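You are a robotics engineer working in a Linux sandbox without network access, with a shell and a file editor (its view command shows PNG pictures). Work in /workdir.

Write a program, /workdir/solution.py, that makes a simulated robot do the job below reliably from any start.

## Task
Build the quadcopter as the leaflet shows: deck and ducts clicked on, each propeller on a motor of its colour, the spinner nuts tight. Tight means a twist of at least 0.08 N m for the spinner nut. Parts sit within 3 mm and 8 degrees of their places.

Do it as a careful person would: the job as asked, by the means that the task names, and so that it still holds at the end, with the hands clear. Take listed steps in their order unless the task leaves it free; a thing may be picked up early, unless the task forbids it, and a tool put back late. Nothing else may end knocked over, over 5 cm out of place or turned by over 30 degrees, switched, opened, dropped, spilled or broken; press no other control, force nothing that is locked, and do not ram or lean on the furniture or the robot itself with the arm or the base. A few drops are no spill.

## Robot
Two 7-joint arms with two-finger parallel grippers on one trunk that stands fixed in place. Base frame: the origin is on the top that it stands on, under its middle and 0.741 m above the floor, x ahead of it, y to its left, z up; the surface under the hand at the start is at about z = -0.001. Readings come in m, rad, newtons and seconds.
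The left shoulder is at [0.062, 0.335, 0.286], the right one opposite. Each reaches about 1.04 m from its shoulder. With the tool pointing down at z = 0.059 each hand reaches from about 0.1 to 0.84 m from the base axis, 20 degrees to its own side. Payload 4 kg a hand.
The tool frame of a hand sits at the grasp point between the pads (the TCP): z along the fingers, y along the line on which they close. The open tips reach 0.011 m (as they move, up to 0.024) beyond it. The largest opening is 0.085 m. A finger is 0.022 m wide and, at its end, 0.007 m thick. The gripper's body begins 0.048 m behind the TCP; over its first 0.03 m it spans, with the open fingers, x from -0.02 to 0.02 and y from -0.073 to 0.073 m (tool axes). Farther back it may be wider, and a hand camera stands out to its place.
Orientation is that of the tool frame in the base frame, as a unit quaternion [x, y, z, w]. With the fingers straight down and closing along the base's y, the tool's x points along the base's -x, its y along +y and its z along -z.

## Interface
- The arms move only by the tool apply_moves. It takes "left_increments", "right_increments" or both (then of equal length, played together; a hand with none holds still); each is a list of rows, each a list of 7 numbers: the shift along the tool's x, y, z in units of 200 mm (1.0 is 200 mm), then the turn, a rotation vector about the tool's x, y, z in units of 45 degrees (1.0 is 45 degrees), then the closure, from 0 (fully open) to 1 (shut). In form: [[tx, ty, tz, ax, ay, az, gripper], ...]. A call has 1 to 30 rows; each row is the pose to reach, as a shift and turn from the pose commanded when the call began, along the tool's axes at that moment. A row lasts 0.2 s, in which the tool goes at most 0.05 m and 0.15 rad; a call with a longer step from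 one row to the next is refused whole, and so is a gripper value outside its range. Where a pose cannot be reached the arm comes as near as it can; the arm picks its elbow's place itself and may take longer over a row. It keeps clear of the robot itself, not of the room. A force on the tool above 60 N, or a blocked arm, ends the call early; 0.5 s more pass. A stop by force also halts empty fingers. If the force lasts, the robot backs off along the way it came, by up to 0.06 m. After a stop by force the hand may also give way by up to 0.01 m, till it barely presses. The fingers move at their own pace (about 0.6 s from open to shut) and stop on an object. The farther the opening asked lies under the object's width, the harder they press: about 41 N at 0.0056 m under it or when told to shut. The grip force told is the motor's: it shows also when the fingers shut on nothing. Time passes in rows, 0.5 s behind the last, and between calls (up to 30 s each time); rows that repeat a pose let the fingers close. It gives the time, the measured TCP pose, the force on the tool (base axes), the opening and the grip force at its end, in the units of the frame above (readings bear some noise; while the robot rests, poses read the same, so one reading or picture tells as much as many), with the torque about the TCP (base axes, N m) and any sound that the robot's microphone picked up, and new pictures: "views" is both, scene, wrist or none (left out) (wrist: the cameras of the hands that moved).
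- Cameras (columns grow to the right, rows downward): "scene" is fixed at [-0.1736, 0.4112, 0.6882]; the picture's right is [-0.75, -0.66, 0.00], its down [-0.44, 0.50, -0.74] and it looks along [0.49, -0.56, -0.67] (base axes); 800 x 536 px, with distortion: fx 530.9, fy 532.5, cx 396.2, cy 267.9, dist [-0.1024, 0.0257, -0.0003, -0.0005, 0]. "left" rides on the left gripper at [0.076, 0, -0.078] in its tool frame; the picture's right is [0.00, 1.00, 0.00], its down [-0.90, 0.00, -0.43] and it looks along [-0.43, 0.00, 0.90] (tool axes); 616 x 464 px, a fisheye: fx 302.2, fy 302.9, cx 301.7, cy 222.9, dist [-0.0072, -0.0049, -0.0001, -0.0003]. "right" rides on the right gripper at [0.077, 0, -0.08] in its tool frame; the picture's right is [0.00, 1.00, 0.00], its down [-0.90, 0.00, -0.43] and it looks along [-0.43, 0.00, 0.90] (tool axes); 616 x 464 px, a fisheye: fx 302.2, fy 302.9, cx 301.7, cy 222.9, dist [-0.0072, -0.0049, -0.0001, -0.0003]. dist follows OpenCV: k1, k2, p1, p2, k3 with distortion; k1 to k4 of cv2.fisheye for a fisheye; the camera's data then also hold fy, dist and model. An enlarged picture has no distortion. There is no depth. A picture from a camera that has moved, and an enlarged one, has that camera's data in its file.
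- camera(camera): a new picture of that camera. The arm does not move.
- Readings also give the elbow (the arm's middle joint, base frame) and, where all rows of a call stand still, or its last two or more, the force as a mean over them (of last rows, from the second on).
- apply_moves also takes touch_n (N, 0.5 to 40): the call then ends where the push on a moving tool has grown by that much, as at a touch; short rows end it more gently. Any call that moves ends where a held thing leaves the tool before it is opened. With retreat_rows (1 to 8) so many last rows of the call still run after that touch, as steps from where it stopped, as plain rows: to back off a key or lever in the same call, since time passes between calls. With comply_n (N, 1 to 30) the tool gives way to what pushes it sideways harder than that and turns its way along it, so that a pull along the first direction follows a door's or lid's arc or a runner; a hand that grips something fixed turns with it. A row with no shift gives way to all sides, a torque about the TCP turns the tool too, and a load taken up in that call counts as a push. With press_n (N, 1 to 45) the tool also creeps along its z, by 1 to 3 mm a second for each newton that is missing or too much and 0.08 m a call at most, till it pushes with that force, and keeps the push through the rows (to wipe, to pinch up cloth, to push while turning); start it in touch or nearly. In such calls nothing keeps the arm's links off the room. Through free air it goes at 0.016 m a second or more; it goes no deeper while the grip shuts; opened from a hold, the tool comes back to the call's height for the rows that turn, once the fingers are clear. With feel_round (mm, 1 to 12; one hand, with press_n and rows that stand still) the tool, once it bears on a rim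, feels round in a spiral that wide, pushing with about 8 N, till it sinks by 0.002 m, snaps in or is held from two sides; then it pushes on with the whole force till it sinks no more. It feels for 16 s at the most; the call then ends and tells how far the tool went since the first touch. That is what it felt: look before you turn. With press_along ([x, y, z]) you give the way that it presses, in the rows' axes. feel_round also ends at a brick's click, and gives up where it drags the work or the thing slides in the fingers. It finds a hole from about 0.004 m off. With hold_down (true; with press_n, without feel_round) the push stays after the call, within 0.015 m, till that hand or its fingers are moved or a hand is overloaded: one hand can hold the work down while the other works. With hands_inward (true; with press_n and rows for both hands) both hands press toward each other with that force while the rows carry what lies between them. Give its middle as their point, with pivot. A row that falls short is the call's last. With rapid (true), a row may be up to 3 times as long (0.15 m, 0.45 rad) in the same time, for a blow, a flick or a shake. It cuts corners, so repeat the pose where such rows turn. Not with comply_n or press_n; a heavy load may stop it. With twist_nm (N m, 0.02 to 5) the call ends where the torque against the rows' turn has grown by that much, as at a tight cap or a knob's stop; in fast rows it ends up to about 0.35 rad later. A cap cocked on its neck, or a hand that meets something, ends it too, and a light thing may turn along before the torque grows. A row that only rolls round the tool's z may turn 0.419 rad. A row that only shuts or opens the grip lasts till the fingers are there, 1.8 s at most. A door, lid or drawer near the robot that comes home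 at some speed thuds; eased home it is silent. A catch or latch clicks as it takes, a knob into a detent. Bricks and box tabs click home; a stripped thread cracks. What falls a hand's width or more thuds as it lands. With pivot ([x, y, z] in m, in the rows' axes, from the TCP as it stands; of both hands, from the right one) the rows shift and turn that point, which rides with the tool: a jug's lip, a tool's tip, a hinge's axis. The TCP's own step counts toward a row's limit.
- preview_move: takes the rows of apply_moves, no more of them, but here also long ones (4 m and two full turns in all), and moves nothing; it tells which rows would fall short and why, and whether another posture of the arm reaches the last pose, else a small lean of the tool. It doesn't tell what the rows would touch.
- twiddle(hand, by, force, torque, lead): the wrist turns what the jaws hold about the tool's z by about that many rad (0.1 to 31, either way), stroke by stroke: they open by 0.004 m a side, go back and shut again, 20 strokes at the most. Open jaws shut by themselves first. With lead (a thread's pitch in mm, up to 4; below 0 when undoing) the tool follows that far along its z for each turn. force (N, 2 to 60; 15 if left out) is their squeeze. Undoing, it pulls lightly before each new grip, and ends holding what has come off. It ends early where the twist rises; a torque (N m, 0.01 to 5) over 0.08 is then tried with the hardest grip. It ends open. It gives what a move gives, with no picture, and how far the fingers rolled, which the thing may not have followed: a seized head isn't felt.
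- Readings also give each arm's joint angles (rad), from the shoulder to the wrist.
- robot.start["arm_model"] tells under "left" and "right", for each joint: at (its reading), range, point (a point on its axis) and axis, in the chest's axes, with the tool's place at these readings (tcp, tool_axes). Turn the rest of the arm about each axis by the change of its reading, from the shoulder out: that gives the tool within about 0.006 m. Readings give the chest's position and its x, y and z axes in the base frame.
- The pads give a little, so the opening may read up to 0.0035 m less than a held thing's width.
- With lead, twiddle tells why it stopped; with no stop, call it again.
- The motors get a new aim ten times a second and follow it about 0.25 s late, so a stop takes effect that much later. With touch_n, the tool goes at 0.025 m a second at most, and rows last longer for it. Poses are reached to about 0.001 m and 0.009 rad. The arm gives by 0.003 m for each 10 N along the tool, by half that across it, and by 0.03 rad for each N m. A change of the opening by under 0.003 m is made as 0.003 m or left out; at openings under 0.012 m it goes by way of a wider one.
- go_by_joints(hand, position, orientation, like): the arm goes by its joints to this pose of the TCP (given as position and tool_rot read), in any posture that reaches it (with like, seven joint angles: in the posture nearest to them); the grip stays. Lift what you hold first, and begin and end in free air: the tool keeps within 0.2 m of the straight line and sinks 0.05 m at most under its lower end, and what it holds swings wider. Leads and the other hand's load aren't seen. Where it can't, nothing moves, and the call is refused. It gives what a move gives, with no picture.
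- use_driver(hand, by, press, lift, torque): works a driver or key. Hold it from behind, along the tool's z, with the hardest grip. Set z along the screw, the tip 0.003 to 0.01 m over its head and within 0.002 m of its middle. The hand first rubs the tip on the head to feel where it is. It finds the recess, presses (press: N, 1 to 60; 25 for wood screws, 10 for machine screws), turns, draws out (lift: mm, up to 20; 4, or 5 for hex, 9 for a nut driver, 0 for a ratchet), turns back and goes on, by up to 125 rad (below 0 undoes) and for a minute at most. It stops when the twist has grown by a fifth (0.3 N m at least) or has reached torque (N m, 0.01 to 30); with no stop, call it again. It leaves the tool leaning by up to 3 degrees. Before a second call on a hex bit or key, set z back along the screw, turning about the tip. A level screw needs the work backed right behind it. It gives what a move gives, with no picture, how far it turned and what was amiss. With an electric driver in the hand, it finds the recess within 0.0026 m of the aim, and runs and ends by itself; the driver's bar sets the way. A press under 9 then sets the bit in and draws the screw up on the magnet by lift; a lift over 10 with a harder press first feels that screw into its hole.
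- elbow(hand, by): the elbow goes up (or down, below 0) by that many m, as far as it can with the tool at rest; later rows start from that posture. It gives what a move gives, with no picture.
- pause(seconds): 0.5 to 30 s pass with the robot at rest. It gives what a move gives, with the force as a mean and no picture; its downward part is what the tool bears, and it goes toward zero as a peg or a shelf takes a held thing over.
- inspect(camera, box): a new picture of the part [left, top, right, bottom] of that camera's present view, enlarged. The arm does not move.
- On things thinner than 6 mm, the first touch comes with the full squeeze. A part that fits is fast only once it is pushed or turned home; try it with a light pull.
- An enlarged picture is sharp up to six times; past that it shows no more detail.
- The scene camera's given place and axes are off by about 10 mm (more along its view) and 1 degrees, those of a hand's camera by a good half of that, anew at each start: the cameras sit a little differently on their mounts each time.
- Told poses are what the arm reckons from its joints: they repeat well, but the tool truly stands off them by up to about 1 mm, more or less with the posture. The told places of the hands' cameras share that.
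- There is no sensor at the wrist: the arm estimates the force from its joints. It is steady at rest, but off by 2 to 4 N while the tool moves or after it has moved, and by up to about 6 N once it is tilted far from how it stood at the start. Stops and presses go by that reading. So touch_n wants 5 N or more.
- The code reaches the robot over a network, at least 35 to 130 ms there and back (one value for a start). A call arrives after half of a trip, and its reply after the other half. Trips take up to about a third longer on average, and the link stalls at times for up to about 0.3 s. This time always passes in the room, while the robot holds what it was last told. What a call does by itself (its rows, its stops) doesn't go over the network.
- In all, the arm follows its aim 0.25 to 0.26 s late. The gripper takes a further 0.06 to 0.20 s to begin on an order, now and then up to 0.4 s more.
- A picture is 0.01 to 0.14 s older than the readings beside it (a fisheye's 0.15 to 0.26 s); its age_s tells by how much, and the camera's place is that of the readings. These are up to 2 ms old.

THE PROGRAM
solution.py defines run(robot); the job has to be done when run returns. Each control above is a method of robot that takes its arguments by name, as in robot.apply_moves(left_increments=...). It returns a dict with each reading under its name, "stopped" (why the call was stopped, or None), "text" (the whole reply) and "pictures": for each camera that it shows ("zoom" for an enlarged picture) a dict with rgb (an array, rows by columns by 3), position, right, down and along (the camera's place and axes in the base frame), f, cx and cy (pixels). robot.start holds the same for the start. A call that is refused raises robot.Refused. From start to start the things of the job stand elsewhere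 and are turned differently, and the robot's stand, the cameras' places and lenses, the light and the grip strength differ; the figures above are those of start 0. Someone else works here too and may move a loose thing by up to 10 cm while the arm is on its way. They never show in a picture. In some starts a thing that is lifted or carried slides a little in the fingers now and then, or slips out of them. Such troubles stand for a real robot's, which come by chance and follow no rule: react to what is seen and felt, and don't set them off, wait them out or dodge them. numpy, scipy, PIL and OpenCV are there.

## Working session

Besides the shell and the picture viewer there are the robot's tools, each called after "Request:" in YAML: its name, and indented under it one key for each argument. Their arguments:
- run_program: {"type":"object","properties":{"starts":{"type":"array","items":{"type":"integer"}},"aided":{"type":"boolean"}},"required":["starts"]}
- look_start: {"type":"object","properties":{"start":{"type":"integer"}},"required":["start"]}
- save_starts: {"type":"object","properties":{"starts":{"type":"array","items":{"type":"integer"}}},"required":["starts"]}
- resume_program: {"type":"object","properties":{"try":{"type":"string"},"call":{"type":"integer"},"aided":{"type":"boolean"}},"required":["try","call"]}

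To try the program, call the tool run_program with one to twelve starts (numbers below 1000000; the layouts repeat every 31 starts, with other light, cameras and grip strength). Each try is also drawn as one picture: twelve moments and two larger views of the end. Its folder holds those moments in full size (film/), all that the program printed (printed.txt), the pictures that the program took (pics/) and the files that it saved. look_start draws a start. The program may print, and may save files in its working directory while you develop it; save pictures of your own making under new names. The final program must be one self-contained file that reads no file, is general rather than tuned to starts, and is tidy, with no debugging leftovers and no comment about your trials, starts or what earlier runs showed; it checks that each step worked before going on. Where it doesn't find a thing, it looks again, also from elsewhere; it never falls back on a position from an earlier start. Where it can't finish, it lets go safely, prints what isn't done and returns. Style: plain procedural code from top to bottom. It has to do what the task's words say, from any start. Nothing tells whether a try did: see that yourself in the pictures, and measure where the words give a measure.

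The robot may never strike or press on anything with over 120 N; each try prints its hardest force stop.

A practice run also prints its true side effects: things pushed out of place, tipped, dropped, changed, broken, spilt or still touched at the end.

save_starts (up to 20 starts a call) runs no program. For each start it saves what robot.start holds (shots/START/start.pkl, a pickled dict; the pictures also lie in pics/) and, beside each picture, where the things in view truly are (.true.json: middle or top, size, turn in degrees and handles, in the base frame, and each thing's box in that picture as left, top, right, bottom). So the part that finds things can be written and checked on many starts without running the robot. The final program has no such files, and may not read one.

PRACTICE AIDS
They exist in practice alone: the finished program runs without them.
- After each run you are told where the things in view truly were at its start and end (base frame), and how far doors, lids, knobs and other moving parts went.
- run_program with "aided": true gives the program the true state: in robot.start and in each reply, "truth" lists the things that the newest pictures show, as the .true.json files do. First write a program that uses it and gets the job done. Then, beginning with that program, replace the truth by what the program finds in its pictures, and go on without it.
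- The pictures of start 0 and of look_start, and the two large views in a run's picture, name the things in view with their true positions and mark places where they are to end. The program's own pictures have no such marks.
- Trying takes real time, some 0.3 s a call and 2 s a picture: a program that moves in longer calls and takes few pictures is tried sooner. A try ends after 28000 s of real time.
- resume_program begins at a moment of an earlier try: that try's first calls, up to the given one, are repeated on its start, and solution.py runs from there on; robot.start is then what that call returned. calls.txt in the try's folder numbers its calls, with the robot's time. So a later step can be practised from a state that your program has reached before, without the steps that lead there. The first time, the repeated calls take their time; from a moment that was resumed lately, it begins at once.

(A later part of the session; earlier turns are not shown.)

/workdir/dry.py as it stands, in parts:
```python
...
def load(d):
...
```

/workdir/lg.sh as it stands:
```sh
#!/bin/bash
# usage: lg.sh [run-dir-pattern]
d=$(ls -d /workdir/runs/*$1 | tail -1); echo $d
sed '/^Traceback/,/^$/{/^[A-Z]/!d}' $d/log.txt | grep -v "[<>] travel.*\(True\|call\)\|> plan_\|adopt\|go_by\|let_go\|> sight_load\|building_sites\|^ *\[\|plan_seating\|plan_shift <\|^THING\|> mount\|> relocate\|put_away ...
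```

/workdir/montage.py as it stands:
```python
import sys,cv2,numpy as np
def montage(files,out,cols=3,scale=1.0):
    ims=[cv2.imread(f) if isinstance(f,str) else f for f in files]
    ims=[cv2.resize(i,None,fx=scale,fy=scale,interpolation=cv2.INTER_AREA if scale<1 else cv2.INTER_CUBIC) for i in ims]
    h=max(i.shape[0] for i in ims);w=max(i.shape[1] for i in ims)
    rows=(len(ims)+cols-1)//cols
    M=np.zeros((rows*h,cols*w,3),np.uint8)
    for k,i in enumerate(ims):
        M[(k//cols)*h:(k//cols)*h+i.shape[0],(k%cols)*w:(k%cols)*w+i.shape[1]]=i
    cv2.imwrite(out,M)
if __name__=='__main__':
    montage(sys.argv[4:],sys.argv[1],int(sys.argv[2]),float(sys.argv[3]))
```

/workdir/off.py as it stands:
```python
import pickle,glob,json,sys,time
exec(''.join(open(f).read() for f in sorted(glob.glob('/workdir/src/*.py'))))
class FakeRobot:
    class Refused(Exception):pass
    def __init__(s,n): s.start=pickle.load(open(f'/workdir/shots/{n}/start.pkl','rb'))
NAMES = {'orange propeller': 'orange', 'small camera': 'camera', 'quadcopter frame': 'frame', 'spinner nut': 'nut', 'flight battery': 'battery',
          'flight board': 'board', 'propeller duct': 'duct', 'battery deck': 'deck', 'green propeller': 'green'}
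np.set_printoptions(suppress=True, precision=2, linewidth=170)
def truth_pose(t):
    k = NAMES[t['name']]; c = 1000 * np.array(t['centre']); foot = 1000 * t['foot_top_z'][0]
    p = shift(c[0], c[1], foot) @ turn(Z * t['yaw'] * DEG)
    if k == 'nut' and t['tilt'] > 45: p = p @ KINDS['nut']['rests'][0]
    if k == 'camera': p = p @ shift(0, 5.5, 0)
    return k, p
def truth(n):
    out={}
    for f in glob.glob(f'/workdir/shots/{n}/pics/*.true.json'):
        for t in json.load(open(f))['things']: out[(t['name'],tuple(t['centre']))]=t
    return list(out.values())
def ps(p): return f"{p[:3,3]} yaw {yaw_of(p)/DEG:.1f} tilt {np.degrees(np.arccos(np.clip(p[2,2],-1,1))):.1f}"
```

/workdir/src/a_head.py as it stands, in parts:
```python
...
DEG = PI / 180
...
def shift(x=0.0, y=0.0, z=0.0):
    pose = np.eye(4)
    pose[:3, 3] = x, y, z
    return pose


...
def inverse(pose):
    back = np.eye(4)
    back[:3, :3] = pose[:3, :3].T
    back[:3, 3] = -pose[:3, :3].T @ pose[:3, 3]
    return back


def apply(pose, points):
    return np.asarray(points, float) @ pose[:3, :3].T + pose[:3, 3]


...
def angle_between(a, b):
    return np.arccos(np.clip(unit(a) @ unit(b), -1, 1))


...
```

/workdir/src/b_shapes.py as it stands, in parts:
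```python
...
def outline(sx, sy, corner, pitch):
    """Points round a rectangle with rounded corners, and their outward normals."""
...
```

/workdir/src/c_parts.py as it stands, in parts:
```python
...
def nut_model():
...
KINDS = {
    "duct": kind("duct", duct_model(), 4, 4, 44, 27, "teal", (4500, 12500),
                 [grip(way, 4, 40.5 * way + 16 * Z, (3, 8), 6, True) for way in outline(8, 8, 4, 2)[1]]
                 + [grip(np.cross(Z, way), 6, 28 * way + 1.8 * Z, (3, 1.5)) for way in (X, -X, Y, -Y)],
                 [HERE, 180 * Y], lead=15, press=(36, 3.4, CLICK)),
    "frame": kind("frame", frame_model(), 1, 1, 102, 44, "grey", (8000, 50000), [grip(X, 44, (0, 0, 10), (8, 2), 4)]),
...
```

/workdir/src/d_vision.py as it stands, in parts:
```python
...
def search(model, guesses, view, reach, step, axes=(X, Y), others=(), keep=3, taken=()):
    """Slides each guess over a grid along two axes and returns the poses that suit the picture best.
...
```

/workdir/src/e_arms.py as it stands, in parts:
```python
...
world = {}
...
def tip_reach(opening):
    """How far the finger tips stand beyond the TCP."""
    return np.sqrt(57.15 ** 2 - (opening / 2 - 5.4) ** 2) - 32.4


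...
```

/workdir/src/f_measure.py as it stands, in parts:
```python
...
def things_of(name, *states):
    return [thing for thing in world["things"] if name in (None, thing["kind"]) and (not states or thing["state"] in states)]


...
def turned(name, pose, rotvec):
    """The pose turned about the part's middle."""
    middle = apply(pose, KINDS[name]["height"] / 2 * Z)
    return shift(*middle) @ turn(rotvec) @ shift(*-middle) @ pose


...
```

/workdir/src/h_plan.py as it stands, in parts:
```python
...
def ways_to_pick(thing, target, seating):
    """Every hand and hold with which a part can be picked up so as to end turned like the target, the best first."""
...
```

```bash
cd /workdir; bash lg.sh 043_start94 | cut -c1-190 | grep -v "^ fit .* NO\|recognise.*False\|SWING" | tail -150 | awk '!s[$0]++' | tail -110; grep -c "leant\|blocked" runs/043_*/log.txt
```

```text
< plan_shift None (0.1s)
< plan_shift None (1.7s)
< plan_shift None (0.5s)
> make_room [{'kind': 'nut', 'pose': array([[ 0. , 0.67, 0.74, -31.05],
< make_room False (0.0s)
==== ADVANCE ['nut'] call 901
> find_lost [call 901 t 2337.9]
 > look_round <nut lost [ -31.05 -443.52 0.83] yaw -41.9 tilt 90.0> [call 901 t 2337.9]
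 > look_at [ -23.1 -450.68 -7.77] 230 -1.0261153632033606 [call 901 t 2337.9]
 fit 284 nut e0.84 c0.96 ok [ -31.39 -442.62 0.82] yaw -42.0 tilt 90.0 moved [-0.32 0.86 -0.01]
 recognise left nut [ -22.9 -451.6 0.84] True 0.6s
 > sweep -1.0718156536135377 False [call 905 t 2352.7]
 > look_at [ -23.43 -449.77 -7.77] 130 [call 905 t 2352.7]
 fit 285 nut e0.86 c0.97 ok [ -31.22 -443.16 0.81] yaw -42.0 tilt 90.0 moved [-0.3 0.02 -0.02]
 recognise left nut [ -23.96 -451.3 0.84] True 0.7s
< plan_shift None (1.8s)
> make_room [{'kind': 'nut', 'pose': array([[ 0. , 0.67, 0.74, -31.22],
==== ADVANCE ['nut'] call 909
> find_lost [call 909 t 2365.9]
 > look_round <nut lost [ -31.22 -443.16 0.81] yaw -42.0 tilt 90.0> [call 909 t 2365.9]
 > look_at [ -23.27 -450.32 -7.77] 230 1.2335467359299823 [call 909 t 2365.9]
 fit 286 nut e0.87 c0.97 ok [ -30.93 -443.47 0.83] yaw -42.0 tilt 90.0 moved [-0.27 -0.37 -0.01]
 recognise left nut [ -23.7 -451.22 0.84] True 0.7s
 > sweep 0.8347930301720972 False [call 913 t 2373.7]
> make_room [{'kind': 'nut', 'pose': array([[ 0. , 0.67, 0.74, -30.93],
==== ADVANCE ['nut'] call 913
> find_lost [call 913 t 2373.7]
 > look_round <nut lost [ -30.93 -443.47 0.83] yaw -42.0 tilt 90.0> [call 913 t 2373.7]
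 > look_at [ -22.98 -450.64 -7.77] 230 0.8089921674002332 [call 913 t 2373.7]
 fit 287 nut e0.87 c0.97 ok [ -30.96 -443.46 0.82] yaw -42.1 tilt 90.0 moved [ 0.12 0.36 -0.02]
 recognise left nut [ -22.92 -450.75 0.84] True 0.6s
 > sweep 1.6580554279783262 False [call 917 t 2379.6]
< plan_shift None (1.9s)
< plan_shift None (0.6s)
> make_room [{'kind': 'nut', 'pose': array([[ 0. , 0.67, 0.74, -30.96],
==== ADVANCE ['nut'] call 917
> find_lost [call 917 t 2379.6]
 > look_round <nut lost [ -30.96 -443.46 0.82] yaw -42.1 tilt 90.0> [call 917 t 2379.6]
 > look_at [ -23.02 -450.64 -7.77] 230 0.5087932047332062 [call 917 t 2379.6]
 fit 288 nut e0.87 c0.97 ok [ -30.96 -443.48 0.82] yaw -42.0 tilt 90.0 moved [ 0.44 0.88 -0.01]
 recognise left nut [ -23.23 -451.28 0.84] True 0.7s
 > sweep -0.5288432528290907 False [call 921 t 2385.6]
==== ADVANCE ['nut'] call 921
> find_lost [call 921 t 2385.6]
 > look_round <nut lost [ -30.96 -443.48 0.82] yaw -42.0 tilt 90.0> [call 921 t 2385.6]
 > look_at [ -23.01 -450.64 -7.77] 230 -1.2416486417924004 [call 921 t 2385.6]
 fit 289 nut e0.81 c0.96 ok [ -31.53 -442.27 0.81] yaw -41.8 tilt 90.0 moved [-0.48 0.5 -0.02]
 recognise left nut [ -22.88 -449.69 0.84] True 0.6s
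 > sweep 1.1378035136476221 False [call 925 t 2400.7]
 > look_at [ -23.55 -449.41 -7.77] 130 [call 925 t 2400.7]
 fit 290 nut e0.88 c0.97 ok [ -30.73 -443.24 0.83] yaw -42.0 tilt 90.0 moved [ 0.76 0.74 -0.01]
 recognise left nut [ -23.33 -450.9 0.84] True 0.7s
< plan_shift None (0.7s)
> make_room [{'kind': 'nut', 'pose': array([[ 0. , 0.67, 0.74, -30.73],
==== ADVANCE ['nut'] call 929
> find_lost [call 929 t 2413.9]
 > look_round <nut lost [ -30.73 -443.24 0.83] yaw -42.0 tilt 90.0> [call 929 t 2413.9]
 > look_at [ -22.78 -450.4 -7.77] 230 -0.7321236263803177 [call 929 t 2413.9]
 fit 291 nut e0.89 c0.97 ok [ -30.95 -443.3 0.83] yaw -42.1 tilt 90.0 moved [ 0.76 0.54 -0. ]
 recognise left nut [ -22.35 -450.76 0.84] True 0.7s
 > sweep -0.8354498216319695 False [call 933 t 2421.7]
> make_room [{'kind': 'nut', 'pose': array([[ 0. , 0.67, 0.74, -30.95],
==== ADVANCE ['nut'] call 933
> find_lost [call 933 t 2421.7]
 > look_round <nut lost [ -30.95 -443.3 0.83] yaw -42.1 tilt 90.0> [call 933 t 2421.7]
 > look_at [ -23.01 -450.47 -7.77] 230 0.5403079984058925 [call 933 t 2421.7]
 fit 292 nut e0.88 c0.97 ok [ -30.96 -443.28 0.84] yaw -42.1 tilt 90.0 moved [ 0.42 -0.14 0. ]
 recognise left nut [ -23.22 -451.26 0.84] True 0.7s
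 > sweep -1.4799079998982485 False [call 937 t 2427.8]
< plan_shift None (2.0s)
==== ADVANCE ['nut'] call 937
> find_lost [call 937 t 2427.8]
 > look_round <nut lost [ -30.96 -443.28 0.84] yaw -42.1 tilt 90.0> [call 937 t 2427.8]
 > look_at [ -23.02 -450.46 -7.77] 230 -0.5133310462851592 [call 937 t 2427.8]
 fit 293 nut e0.88 c0.97 ok [ -30.95 -443.32 0.84] yaw -41.9 tilt 90.0 moved [ 0.43 -0.18 0. ]
 recognise left nut [ -23.22 -451.26 0.84] True 0.6s
 > sweep 2.2852699996073174 False [call 941 t 2433.8]
==== ADVANCE ['nut'] call 941
> find_lost [call 941 t 2433.8]
 > look_round <nut lost [ -30.95 -443.32 0.84] yaw -41.9 tilt 90.0> [call 941 t 2433.8]
 > look_at [ -22.98 -450.46 -7.77] 230 -0.2213923621529017 [call 941 t 2433.8]
 fit 294 nut e0.88 c0.97 ok [ -30.95 -443.28 0.84] yaw -42.2 tilt 90.0 moved [0.11 0.53 0. ]
 recognise left nut [ -22.91 -450.73 0.84] True 0.6s
 > sweep -1.9975361636937503 False [call 945 t 2439.6]
==== ADVANCE ['nut'] call 945
> find_lost [call 945 t 2439.6]
 > look_round <nut lost [ -30.95 -443.28 0.84] yaw -42.2 tilt 90.0> [call 945 t 2439.6]
 > look_at [ -23.02 -450.47 -7.77] 230 -1.8889022528495656 [call 945 t 2439.6]
 fit 295 nut e0.84 c0.96 ok [ -31.49 -442.33 0.82] yaw -41.9 tilt 90.0 moved [-0.44 -0.05 -0.02]
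 recognise left nut [ -22.89 -451.59 0.84] True 0.7s
 > sweep 0.44628134847452916 False [call 949 t 2454.5]
 > look_at [ -23.52 -449.47 -7.77] 130 [call 949 t 2454.5]
 fit 296 nut e0.86 c0.97 ok [ -30.95 -443.45 0.82] yaw -42.1 tilt 90.0 moved [-0.32 0.37 -0.01]
 recognise left nut [ -22.47 -450.74 0.84] True 0.7s
==== ADVANCE ['nut'] call 953
> find_lost [call 953 t 2467.8]
 > look_round <nut lost [ -30.95 -443.45 0.82] yaw -42.1 tilt 90.0> [call 953 t 2467.8]
 > look_at [ -23.01 -450.62 -7.77] 230 1.9181637494458705 [call 953 t 2467.8]
 fit 297 nut e0.88 c0.97 ok [ -31.24 -443.44 0.83] yaw -42.0 tilt 90.0 moved [ 0.6 0.87 -0. ]
 recognise left nut [ -23.68 -451.23 0.84] True 0.6s
 > sweep -2.1479846793654884 False [call 957 t 2475.7]
> make_room [{'kind': 'nut', 'pose': array([[ 0. , 0.67, 0.74, -31.24],
TIME 2493.6 calls 960 real 2557
ARM left True [ 6.02 4.63 -5.26] [-2.35 -7.33 -0.18] -7.32
ARM right True [-2.32 -0.98 10.88] [4.16 0.84 3.05] -8.23
ROOM {'front': -89, 'right': -487, 'back': 711} -9.0
runs/043_start126/log.txt:0
runs/043_start62/log.txt:0
runs/043_start66/log.txt:0
runs/043_start69/log.txt:0
runs/043_start70/log.txt:0
runs/043_start71/log.txt:0
runs/043_start72/log.txt:0
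runs/043_start75/log.txt:0
runs/043_start94/log.txt:0
runs/043_start96/log.txt:0
runs/043_start98/log.txt:0
runs/043_start99/log.txt:0
```

View /workdir/runs/043_start94/map_end.png

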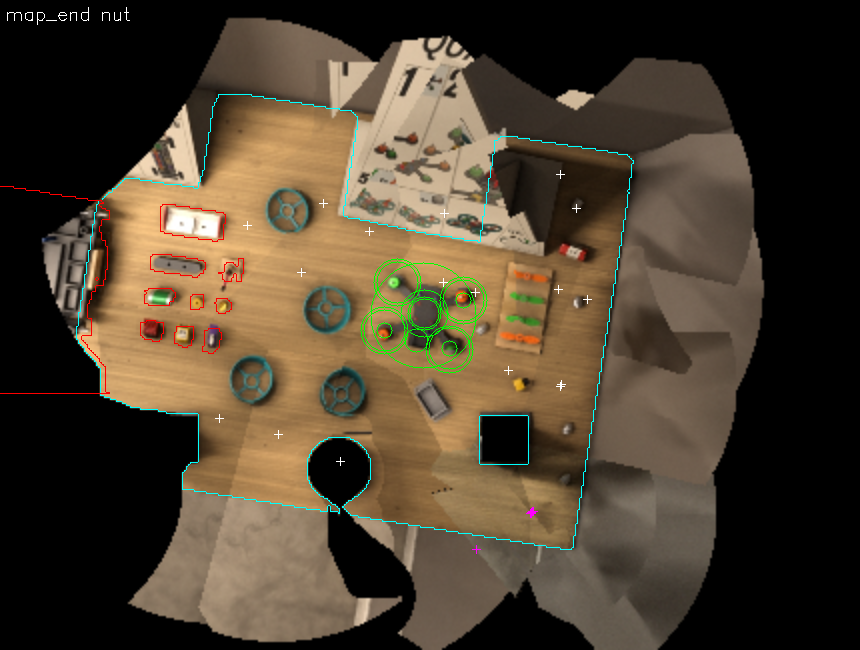

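```bash
cd /workdir && bash lg.sh 043_start94 | cut -c1-210 | grep -v "SWING\|plan_shift\|array" > tmp/l.txt; grep -n "take_hold <nut\|mount True\|mount False\|left the tool\|slide_leaflet" tmp/l.txt | tail -32
```

```text
192:< mount True (28.6s)
226:< mount True (42.9s)
259:< mount True (44.9s)
261: > take_hold <nut loose [ 275.96 -279.43 -0.05] yaw -43.2 tilt 90.0> <plan right w16.3 o32.3 cost 7.92 hold [-20.18 -0. 17.54] yaw 0.0 tilt 120.0 target [424. 32. -7.77] yaw 86.5 tilt 0.0> [call 246 t 423.1]
305: #310 {} pos [ 246.3 -229. 41.3] F [0.5, -0.7, -0.9] open 0.036 0.1 STOP ['stopped in row 3 (left hand): the held thing left the tool
311:< mount True (62.3s)
344: #351 {} pos [ 372. -117.9 31.6] F [0.8, 0.2, 2.4] open 0.0365 0.0 STOP ['stopped in row 3 (left hand): the held thing left the tool
350:< mount True (89.7s)
379: #390 {} pos [275.4 -96.3 31.6] F [0.6, -0.3, 1.3] open 0.036 0.7 STOP ['stopped in row 3 (left hand): the held thing left the tool
385:< mount True (49.3s)
418:< mount True (57.8s)
443:< mount True (47.3s)
468:< mount True (46.2s)
493:< mount True (58.6s)
518:< mount True (40.6s)
520: > take_hold <nut loose [423. 33.42 -8.15] yaw 86.5 tilt 0.0> <plan left w16.3 o32.3 cost 2.81 hold [ 0. 0. 27.88] yaw -120.0 tilt 180.0 target [68. 50. 36.] yaw 0.0 tilt 0.0> [call 534 t 942.4]
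548:< mount True (276.1s)
550: > take_hold <nut loose [ 75.67 -452.11 -0.07] yaw -26.1 tilt 90.0> <plan right w23.46639636502674 o39.46639636502674 cost 10.93 hold [-14.77 16.1 18.14] yaw -153.4 tilt 115.7 target [328.73 5.32 0.38] yaw 93.9
559: #581 {} pos [ 99.5 -447.8 15.3] F [-4.3, 4.7, 2.2] open 0.0036 0.0 STOP ['stopped in row 1 (right hand): the held thing left the tool
563: > take_hold <nut loose [ 324.79 -476.6 -0.06] yaw -8.9 tilt 90.0> <plan right w21.16946861306418 o37.16946861306418 cost 2.16 hold [-19.34 1.73 12.49] yaw -5.0 tilt 98.6 target [318.02 12.15 0.38] yaw 21.1 til
580: > take_hold <nut loose [318.78 10.33 -0.11] yaw 23.4 tilt 90.0> <plan left w16.3 o32.3 cost 8.16 hold [-15.14 -0. 22.58] yaw -180.0 tilt 150.0 target [328. 16. -7.77] yaw 144.4 tilt 0.0> [call 608 t 1264.4]
596: > take_hold <nut loose [328. 15.96 -7.25] yaw 144.4 tilt 0.0> <plan left w16.3 o32.3 cost 1.98 hold [ 0. 0. 27.88] yaw -180.0 tilt 180.0 target [-68. -50. 36.] yaw -150.0 tilt 0.0> [call 628 t 1312.9]
624:< mount True (321.2s)
626: > take_hold <nut loose [ 75.48 -451.32 0. ] yaw -33.5 tilt 89.6> <plan right w23.145519900545175 o39.145519900545175 cost 9.61 hold [-17.48 10.42 17.01] yaw -147.3 tilt 119.5 target [303.08 37.91 0.38] yaw -33
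646: > slide_leaflet [call 679 t 1605.6]
648: < slide_leaflet False (5.7s)
668: > slide_leaflet [call 707 t 1693.7]
670: < slide_leaflet True (15.9s)
673: > take_hold <nut loose [ 536.58 -482.65 -0.09] yaw 146.5 tilt 90.0> <plan right w16.3 o32.3 cost 0.41 hold [-18.28 -0. 6. ] yaw 0.0 tilt 90.0 target [449.57 4.78 0.38] yaw -153.5 tilt 90.0> [call 715 t 1719.6]
689: > take_hold <nut loose [451.63 3. -0.05] yaw -153.6 tilt 90.0> <plan right w16.3 o32.3 cost 9.34 hold [-20.18 -0. 17.54] yaw 0.0 tilt 120.0 target [440. 0. -7.77] yaw -3.7 tilt 0.0> [call 738 t 1764.4]
705: > take_hold <nut loose [440.68 1.13 -8.25] yaw -10.8 tilt 0.0> <plan left w16.3 o32.3 cost 2.88 hold [ 0. -0. 27.88] yaw -30.0 tilt 180.0 target [ 68. -50. 36.] yaw 150.0 tilt 0.0> [call 760 t 1816.1]
733:< mount True (268.7s)
```

```bash
cd /workdir && sed -n '550,562p;626,672p' tmp/l.txt | grep -v "recognise.*False"; grep -n "#66[0-9] \|#67[0-3] " runs/043_start94/log.txt | cut -c1-400
```

```text
 > take_hold <nut loose [ 75.67 -452.11 -0.07] yaw -26.1 tilt 90.0> <plan right w23.46639636502674 o39.46639636502674 cost 10.93 hold [-14.77 16.1 18.14] yaw -153.4 tilt 115.7 target [328.73 5.32 0.38] yaw 93.9
 #571 pause {'seconds': 0.5} pos [ 131.1 -423.6 37.2] F [-2.4, 2.8, 2.8] open 0.0396 0.1 []
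 fit 210 nut e0.78 c0.98 ok [ 74.73 -452.69 0.03] yaw -26.6 tilt 90.0 moved [-0.95 -0.57 0.11]
 #573 preview_move {} pos [0] F None M None open None None ["right hand would fall short: row 1 (row 1: the arm would meet the robot's body; short by 0.014 m and 0.0 rad; no clear posture reaches the last pose 
 #574 preview_move {} pos [0] F None M None open None None ['every row is in reach']
 fit 211 nut e0.78 c0.98 ok [ 74.7 -452.34 0.11] yaw -26.3 tilt 90.0 moved [-0.02 0.34 0.18]
 #577 preview_move {} pos [0] F None M None open None None ["right hand would fall short: row 1 (row 1: the arm would meet the robot's body; short by 0.006 m and 0.035 rad; no clear posture reaches the last pos
 #578 preview_move {} pos [0] F None M None open None None ['every row is in reach']
 #580 {'touch_n': 7} pos [ 99.5 -447.8 15.2] F [-4.5, 4.1, 2.9] open 0.0396 0.1 []
 #581 {} pos [ 99.5 -447.8 15.3] F [-4.3, 4.7, 2.2] open 0.0036 0.0 STOP ['stopped in row 1 (right hand): the held thing left the tool
 < take_hold False (24.6s)
< relocate False (24.6s)
==== ADVANCE ['nut', 'nut', 'nut'] call 583
 > take_hold <nut loose [ 75.48 -451.32 0. ] yaw -33.5 tilt 89.6> <plan right w23.145519900545175 o39.145519900545175 cost 9.61 hold [-17.48 10.42 17.01] yaw -147.3 tilt 119.5 target [303.08 37.91 0.38] yaw -33
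 fit 230 nut e0.00 c0.05 NO [ 80.59 -451.43 -0.07] yaw -24.4 tilt 90.0 moved [-0.23 -0.15 0. ]
 fit 231 nut e0.00 c0.12 NO [ 110.65 -485.28 -0.07] yaw 112.9 tilt 90.0 moved [-0.76 -1.42 0. ]
 < take_hold False (18.7s)
< relocate False (18.7s)
==== ADVANCE ['nut', 'nut'] call 664
> find_lost [call 664 t 1553.9]
 > look_round <nut lost [ 75.48 -451.32 0. ] yaw -33.5 tilt 89.6> [call 664 t 1553.9]
 > look_at [ 84.4 -457.23 -7.77] 230 -1.3307712846598905 [call 664 t 1553.9]
 fit 232 nut e0.26 c0.60 NO [ 258.49 -367. 4.48] yaw 66.7 tilt 117.0 moved [-0.87 0.07 -0. ]
 fit 233 nut e0.83 c0.98 ok [ -30.93 -444.75 -0.08] yaw -42.3 tilt 90.0 moved [ 0.63 0.43 -0.01]
 recognise right nut [ -27. -450.9 -0.07] True 0.6s
 > sweep -1.5893195619662026 False [call 672 t 1574.0]
 > look_at [ -23.02 -451.95 -7.77] 130 [call 672 t 1574.0]
 fit 234 nut e0.88 c0.97 ok [ -30.89 -443.28 0.83] yaw -42.0 tilt 90.0 moved [-0.3 -0.57 -0.01]
 recognise left nut [ -22.43 -450.84 0.84] True 0.7s
< make_room True (0.0s)
==== ADVANCE ['nut', 'nut'] call 679
 > slide_leaflet [call 679 t 1605.6]
 < travel False (5.7s)
 < slide_leaflet False (5.7s)
< make_room False (5.7s)
==== ADVANCE ['nut', 'nut'] call 679
> find_lost [call 679 t 1605.6]
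 > look_round <nut lost [ -30.89 -443.28 0.83] yaw -42.0 tilt 90.0> [call 679 t 1605.6]
 > look_at [ -22.95 -450.45 -7.77] 230 -0.9196397604791005 [call 679 t 1605.6]
 fit 235 nut e0.85 c0.96 ok [ -31.59 -442.22 0.81] yaw -42.0 tilt 90.0 moved [-0.47 0.15 -0.02]
 recognise left nut [ -22.31 -450.53 0.84] True 0.7s
 > look_round <nut lost [ 536.54 -482.32 -0.08] yaw 146.4 tilt 90.0> [call 683 t 1634.3]
 > look_at [ 527.62 -476.4 -7.77] 230 -1.0859163216192604 [call 683 t 1634.3]
 fit 236 nut e0.73 c0.97 ok [ 536.18 -482.8 -0.05] yaw 146.4 tilt 90.0 moved [-0.28 0.56 0.03]
 recognise right nut [ 528.96 -475.93 -0.07] True 0.7s
 > sweep 1.4458905910328896 False [call 691 t 1650.9]
 > look_at [ -23.64 -449.38 -7.77] 130 [call 691 t 1650.9]
 fit 237 nut e0.88 c0.97 ok [ -30.67 -443.42 0.83] yaw -42.1 tilt 90.0 moved [-0.05 0.42 -0. ]
 recognise left nut [ -22.47 -450.76 0.84] True 0.6s
 > look_at [ 527.27 -476.88 -7.77] 130 [call 699 t 1670.6]
 > look_at [ 527.27 -476.88 -7.77] 220 [call 699 t 1670.6]
 fit 238 nut e0.77 c0.97 ok [ 536.58 -482.65 -0.09] yaw 146.5 tilt 90.0 moved [-2.44 -3.45 -0.02]
 recognise right nut [ 529.88 -476.43 -0.07] True 0.7s
 > slide_leaflet [call 707 t 1693.7]
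 #712 {'touch_n': 8} pos [ 503.3 -396.7 133.5] F [2.6, -2.0, -0.2] open 0.0 33.8 []
 < slide_leaflet True (15.9s)
< make_room True (15.9s)
==== ADVANCE ['nut', 'nut'] call 715
```

```bash
cd /workdir && grep -n "#57[3-9] \|#58[0-3] " runs/043_start94/log.txt | cut -c1-520; grep -n "THING nut" runs/043_start94/log.txt; python3 montage.py tmp/m.png 4 0.5 runs/043_start94/f{210,211,230,231}.jpg; ls runs/043_start94/state*
```

```text
1065:    #573 preview_move {} pos [0] F None M None open None None  ["right hand would fall short: row 1 (row 1: the arm would meet the robot's body; short by 0.014 m and 0.0 rad; no clear posture reaches the last pose from here; it does with the tool turned by [-0.14, 0.227, 0.0] rad about the base axes)"]
1066:    #574 preview_move {} pos [0] F None M None open None None  ['every row is in reach']
1068:    #577 preview_move {} pos [0] F None M None open None None  ["right hand would fall short: row 1 (row 1: the arm would meet the robot's body; short by 0.006 m and 0.035 rad; no clear posture reaches the last pose from here; it does with the tool turned by [-0.017, 0.209, -0.157] rad about the base axes)"]
1069:    #578 preview_move {} pos [0] F None M None open None None  ['every row is in reach']
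1070:    #580 apply_moves {'touch_n': 7} pos [  99.5 -447.8   15.2] F [-4.5, 4.1, 2.9] M [-0.75, -0.65, 0.62] open 0.0396 0.1  []
1071:    #581 apply_moves {} pos [  99.5 -447.8   15.3] F [-4.3, 4.7, 2.2] M [-0.81, -0.59, 0.65] open 0.0036 0.0 STOP ['stopped in row 1 (right hand): the held thing left the tool; the commanded pose is now the measured one']
210:THING nut loose [ 275.96 -279.43   -0.05] yaw -43.2 tilt 90.0
211:THING nut loose [  75.67 -452.11   -0.07] yaw -26.1 tilt 90.0
212:THING nut loose [ 324.79 -476.6    -0.06] yaw -8.9 tilt 90.0
213:THING nut loose [ 536.54 -482.32   -0.08] yaw 146.4 tilt 90.0
2448:THING nut seated [ 338.14 -246.6    28.18] yaw -106.0 tilt 0.2
2449:THING nut lost [ -31.24 -443.44    0.83] yaw -42.0 tilt 90.0
2450:THING nut seated [279.48 -88.32  28.62] yaw 104.0 tilt 0.2
2451:THING nut seated [ 242.01 -219.06   28.47] yaw 44.0 tilt 0.2ls: cannot access 'runs/043_start94/state*': No such file or directory
```

View /workdir/tmp/m.png

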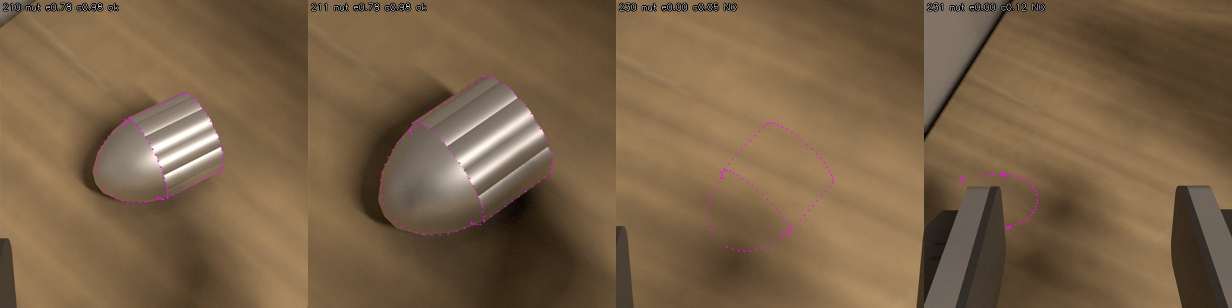

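```bash
cd /workdir && cat > tmp/pin.py <<'E'
import re,glob,sys,numpy as np
tot={}
for d in sorted(sum((glob.glob('runs/'+g) for g in sys.argv[1:]),[])):
    L=open(d+'/log.txt').read().split('\n')
    for i,l in enumerate(L):
        m=re.search(r'> take_hold <nut loose \[(.*?)\] yaw (\S+) tilt (\S+)> <plan (\w+) w(\S+) o(\S+) cost (\S+) hold \[(.*?)\] yaw (\S+) tilt (\S+) target .* tilt (\S+)>',l)
        if not m: continue
        w=float(m[5]); out='?'
        for k in range(i+1,len(L)):
            if '< take_hold False' in L[k]: out='NOGRIP'+('+sq' if any('left the tool' in x for x in L[i:k]) else ''); break
            if '< lift False' in L[k]: out='LIFT'; break
            if 'left the tool' in L[k] and any('< take_hold True' in x for x in L[i:k]): out='DROP'; break
            if '< set_down' in L[k] or '< insert' in L[k]: out='ok' if 'True' in L[k] else 'setF'; break
        op=[re.search(r'open (\S+)',x)[1] for x in L[i:k] if ' open ' in x and 'None' not in x]
        p=np.array(m[8].split(),float)
        key=('flat' if w==16.3 else 'odd', round(float(m[3])/45), round(float(m[11])/45), out); tot[key]=tot.get(key,0)+1
        if w!=16.3 or out!='ok': print(d[5:],'w%.1f'%w,'src tilt',m[3],'->',m[11],'cost',m[7],'hold',p,m[9],m[10],out,op[-1:] )
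for k in sorted(tot): print(k,tot[k])
E
python3 tmp/pin.py '04[0-3]_*'
```

```text
041_start21 w23.3 src tilt 90.0 -> 90.0 cost 8.57 hold [-14.86   9.56   5.95] -151.5 72.8 ok ['0.0229']
042_start104 w18.7 src tilt 90.0 -> 90.0 cost 1.21 hold [-20.21  -0.     9.5 ] -0.0 90.0 ok ['0.0164']
042_start104 w22.6 src tilt 90.0 -> 90.0 cost 3.84 hold [-19.89   7.91  11.45] 69.7 93.4 ok ['0.0211']
042_start52 w18.7 src tilt 90.0 -> 90.0 cost 1.64 hold [-19.44  -0.9   12.86] 2.6 99.7 ok ['0.0163']
042_start52 w16.3 src tilt 90.0 -> 0.0 cost 10.19 hold [-19.31  -0.    19.87] 0.0 130.0 NOGRIP []
042_start52 w23.3 src tilt 90.0 -> 90.0 cost 9.54 hold [-14.86  11.06   5.41] -151.5 72.8 ok ['0.0227']
042_start56 w22.3 src tilt 90.0 -> 90.0 cost 1.75 hold [-17.46   1.55   9.51] 90.0 90.0 ok ['0.0165']
042_start59 w18.7 src tilt 90.0 -> 90.0 cost 8.02 hold [-20.11  -2.98  20.61] 8.5 118.9 NOGRIP ['0.0348']
042_start59 w18.7 src tilt 90.5 -> 90.0 cost 8.39 hold [-20.11  -2.87  20.23] 8.5 118.9 NOGRIP []
042_start59 w23.5 src tilt 90.0 -> 90.0 cost 5.84 hold [-19.95 -10.57  14.94] -67.2 99.8 ok ['0.0232']
042_start60 w23.5 src tilt 90.0 -> 90.0 cost 5.41 hold [-19.7    9.06  14.07] 56.3 104.5 ok ['0.0237']
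042_start61 w21.2 src tilt 90.0 -> 90.0 cost 6.78 hold [-20.03   4.53  17.34] 40.9 115.7 ok ['0.0156']
042_start61 w18.7 src tilt 90.0 -> 90.0 cost 2.25 hold [-19.44   0.9   12.86] -2.6 99.7 ok ['0.0163']
042_start63 w23.5 src tilt 90.0 -> 90.0 cost 10.46 hold [-14.77  16.1   18.14] -153.4 115.7 NOGRIP ['0.0392']
042_start63 w21.2 src tilt 90.0 -> 90.0 cost 2.16 hold [-19.34   1.73  12.49] -5.0 98.6 ok ['0.0196']
042_start63 w23.1 src tilt 89.7 -> 90.0 cost 9.29 hold [-17.48  10.42  17.01] -147.3 119.5 NOGRIP []
042_start63 w23.5 src tilt 90.0 -> 90.0 cost 9.19 hold [-17.11 -13.99  16.92] 144.0 112.5 ok ['0.0232']
042_start65 w18.7 src tilt 90.0 -> 90.0 cost 4.08 hold [-19.93  -1.25   4.85] 5.4 70.7 ok ['0.0165']
042_start74 w22.3 src tilt 90.0 -> 90.0 cost 2.61 hold [-19.09   3.77  12.15] 74.7 97.6 ok ['0.0165']
042_start74 w21.4 src tilt 90.0 -> 90.0 cost 5.33 hold [-19.96   7.47  10.68] 60.0 90.0 ok ['0.0207']
042_start77 w18.7 src tilt 90.0 -> 90.0 cost 0.78 hold [-20.21   0.     9.5 ] 0.0 90.0 ok ['0.0164']
042_start82 w16.3 src tilt 90.0 -> 0.0 cost 9.17 hold [-20.18  -0.    17.54] 0.0 120.0 NOGRIP ['0.0324']
042_start82 w16.3 src tilt 90.0 -> 0.0 cost 8.40 hold [-20.18  -0.    17.54] 0.0 120.0 NOGRIP ['0.032']
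042_start82 w16.3 src tilt 90.1 -> 0.0 cost 9.66 hold [-19.31  -0.    19.87] 0.0 130.0 NOGRIP []
042_start82 w16.3 src tilt 90.1 -> 0.0 cost 8.18 hold [-15.14  -0.    22.58] -180.0 150.0 NOGRIP []
042_start82 w16.3 src tilt 117.0 -> 90.0 cost 2.44 hold [-16.4   -0.    -0.04] 0.0 70.0 setF ['0.0155']
042_start82 w16.3 src tilt 117.0 -> 90.0 cost 1.83 hold [-16.4   -0.    -0.04] 0.0 70.0 setF ['0.0155']
042_start82 w23.3 src tilt 90.0 -> 90.0 cost 4.41 hold [-19.99   3.93   8.  ] 68.8 83.3 ok ['0.0115']
042_start82 w23.5 src tilt 90.0 -> 90.0 cost 5.91 hold [-19.75  -9.75  14.47] -56.3 104.5 ok ['0.023']
043_start126 w21.2 src tilt 90.0 -> 90.0 cost 2.64 hold [-19.34  -1.73   6.51] 5.0 81.4 DROP ['0.0366']
043_start126 w16.3 src tilt 90.0 -> 0.0 cost 9.95 hold [-20.18  -0.    17.54] 0.0 120.0 DROP ['0.0326']
043_start62 w16.3 src tilt 90.0 -> 0.0 cost 8.84 hold [-20.18  -0.    17.54] 0.0 120.0 NOGRIP []
043_start62 w16.3 src tilt 90.0 -> 0.0 cost 9.35 hold [-17.47  -0.    21.71] -180.0 140.0 DROP ['0.0324']
043_start62 w16.3 src tilt 117.0 -> 90.0 cost 2.28 hold [-19.88  -0.     4.8 ] 0.0 90.0 NOGRIP []
043_start66 w18.7 src tilt 90.0 -> 90.0 cost 2.34 hold [-20.21  -0.     9.5 ] -0.0 90.0 ok ['0.0166']
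043_start66 w23.3 src tilt 90.0 -> 90.0 cost 4.48 hold [-19.88   8.75  12.62] 68.8 96.7 ok ['0.023']
043_start69 w23.3 src tilt 90.0 -> 90.0 cost 2.94 hold [-19.49   0.07   9.41] 79.4 86.6 ok ['0.0231']
043_start70 w18.7 src tilt 90.0 -> 90.0 cost 2.38 hold [-19.44   0.9    6.14] -2.6 80.3 ok ['0.0165']
043_start71 w21.4 src tilt 90.0 -> 90.0 cost 2.95 hold [-19.27  -3.44  10.68] 100.0 90.0 ok ['0.0207']
043_start72 w21.4 src tilt 90.0 -> 90.0 cost 3.59 hold [-20.17   5.6   10.68] 70.0 90.0 ok ['0.0208']
043_start75 w16.3 src tilt 0.0 -> 0.0 cost 2.41 hold [ 0.    0.   27.88] 60.0 180.0 DROP ['0.0333']
043_start75 w16.3 src tilt 90.0 -> 0.0 cost 8.51 hold [-15.14  -0.    22.58] -180.0 150.0 DROP ['0.0239']
043_start75 w16.3 src tilt 90.0 -> 90.0 cost 0.88 hold [-18.28  -0.     6.  ] 0.0 90.0 DROP ['0.0328']
043_start75 w16.3 src tilt 90.0 -> 0.0 cost 8.76 hold [-15.14  -0.    22.58] -180.0 150.0 DROP ['0.0325']
043_start94 w23.5 src tilt 90.0 -> 90.0 cost 10.93 hold [-14.77  16.1   18.14] -153.4 115.7 NOGRIP+sq ['0.0036']
043_start94 w21.2 src tilt 90.0 -> 90.0 cost 2.16 hold [-19.34   1.73  12.49] -5.0 98.6 ok ['0.0197']
043_start94 w23.1 src tilt 89.6 -> 90.0 cost 9.61 hold [-17.48  10.42  17.01] -147.3 119.5 NOGRIP []
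043_start96 w18.7 src tilt 90.0 -> 90.0 cost 3.92 hold [-19.93  -1.25   4.85] 5.4 70.7 ok ['0.0163']
043_start98 w16.3 src tilt 90.0 -> 0.0 cost 8.79 hold [-15.14  -0.    22.58] -180.0 150.0 setF ['0.0165']
043_start98 w21.2 src tilt 90.0 -> 90.0 cost 2.25 hold [-19.34   1.73  12.49] -5.0 98.6 ok ['0.0196']
('flat', 0, 0, 'DROP') 1
('flat', 0, 0, 'ok') 91
('flat', 2, 0, 'DROP') 4
('flat', 2, 0, 'NOGRIP') 6
('flat', 2, 0, 'ok') 91
('flat', 2, 0, 'setF') 1
('flat', 2, 2, 'DROP') 1
('flat', 2, 2, 'ok') 23
('flat', 3, 2, 'NOGRIP') 1
('flat', 3, 2, 'ok') 2
('flat', 3, 2, 'setF') 2
('odd', 2, 2, 'DROP') 1
('odd', 2, 2, 'NOGRIP') 5
('odd', 2, 2, 'NOGRIP+sq') 1
('odd', 2, 2, 'ok') 27
```

```bash
cd /workdir && cat > tmp/c.py <<'E'
import sys; sys.argv=sys.argv[:1]
__name__='x'
exec(open('/workdir/dry.py').read())
load('runs/043_start94')
nut=things_of('nut')[1]
for t in things_of(None):
    if t is not nut and t['kind'] not in('frame','nut'): t['state']='lost'
model=nut_model()
skin = np.vstack([-0.01 * Z, model["edges"][:, :3]] + [limb[:3] + limb[6] * outline(8, 8, 4, 0.3)[1] for limb in model["limbs"]])
def margins(rel,w):
    p=apply(inverse(rel),skin); o=[]
    for q in (p[p[:,1].argmax()],p[p[:,1].argmin()]): o+=[11-abs(q[0]),tip_reach(w)-q[2]]
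    a,b=p[p[:,1].argmax()],p[p[:,1].argmin()]
    return np.round(o,1), round(np.degrees(angle_between(a-b,Y)))
for lee in (False,True):
  world['leeway']=lee
  for w in ways_to_pick(nut, shift(0,0,world['table'])@KINDS['nut']['rests'][0], False)[:14]:
    g=nut['pose']@w['tool']
    print('%.1f'%w['width'],'cost %.1f'%w['cost'],'skew %.0f'%np.degrees(np.arcsin(abs(w['tool'][2,1]))),'lean %.0f'%(angle_between(g[:3,2],-Z)/DEG),g[:3,3],'from',np.degrees(np.arctan2(-g[1,2],-g[0,2])).round(),margins(w['tool'],w['width']),margins(inverse(nut['pose'])@turned('nut',nut['pose'],Z*-7*DEG)@w['tool'],w['width']))
  print()
E
python3 tmp/c.py
```

```text
23.1 cost 9.4 skew 50 lean 60 [  98.49 -448.92   14.73] from 24.0 (array([5.6, 2.9, 4.7, 6. ]), 8) (array([6.5, 1.5, 4.7, 6.2]), 12)
23.5 cost 9.5 skew 60 lean 60 [  99.04 -445.63   14.7 ] from 34.0 (array([5.7, 2.9, 6.3, 3.3]), 2) (array([6.5, 1.5, 5.7, 4.4]), 7)
22.3 cost 9.7 skew 40 lean 60 [  97.69 -451.73   14.76] from 14.0 (array([5.8, 2.7, 3.4, 8.4]), 15) (array([6.6, 1.3, 3.4, 8.4]), 20)

23.1 cost 9.4 skew 50 lean 60 [  98.49 -448.92   14.73] from 24.0 (array([5.6, 2.9, 4.7, 6. ]), 8) (array([6.5, 1.5, 4.7, 6.2]), 12)
23.5 cost 9.5 skew 60 lean 60 [  99.04 -445.63   14.7 ] from 34.0 (array([5.7, 2.9, 6.3, 3.3]), 2) (array([6.5, 1.5, 5.7, 4.4]), 7)
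22.3 cost 9.7 skew 40 lean 60 [  97.69 -451.73   14.76] from 14.0 (array([5.8, 2.7, 3.4, 8.4]), 15) (array([6.6, 1.3, 3.4, 8.4]), 20)
22.3 cost 10.9 skew 40 lean 50 [  95.32 -452.32   17.45] from 14.0 (array([6. , 2.3, 2.7, 7.4]), 15) (array([7. , 1.1, 2.6, 7.5]), 20)
22.3 cost 14.0 skew 40 lean 50 [  95.32 -452.32   17.45] from 14.0 (array([2.7, 7.4, 6. , 2.3]), 15) (array([2.6, 7.5, 7. , 1.1]), 20)
```

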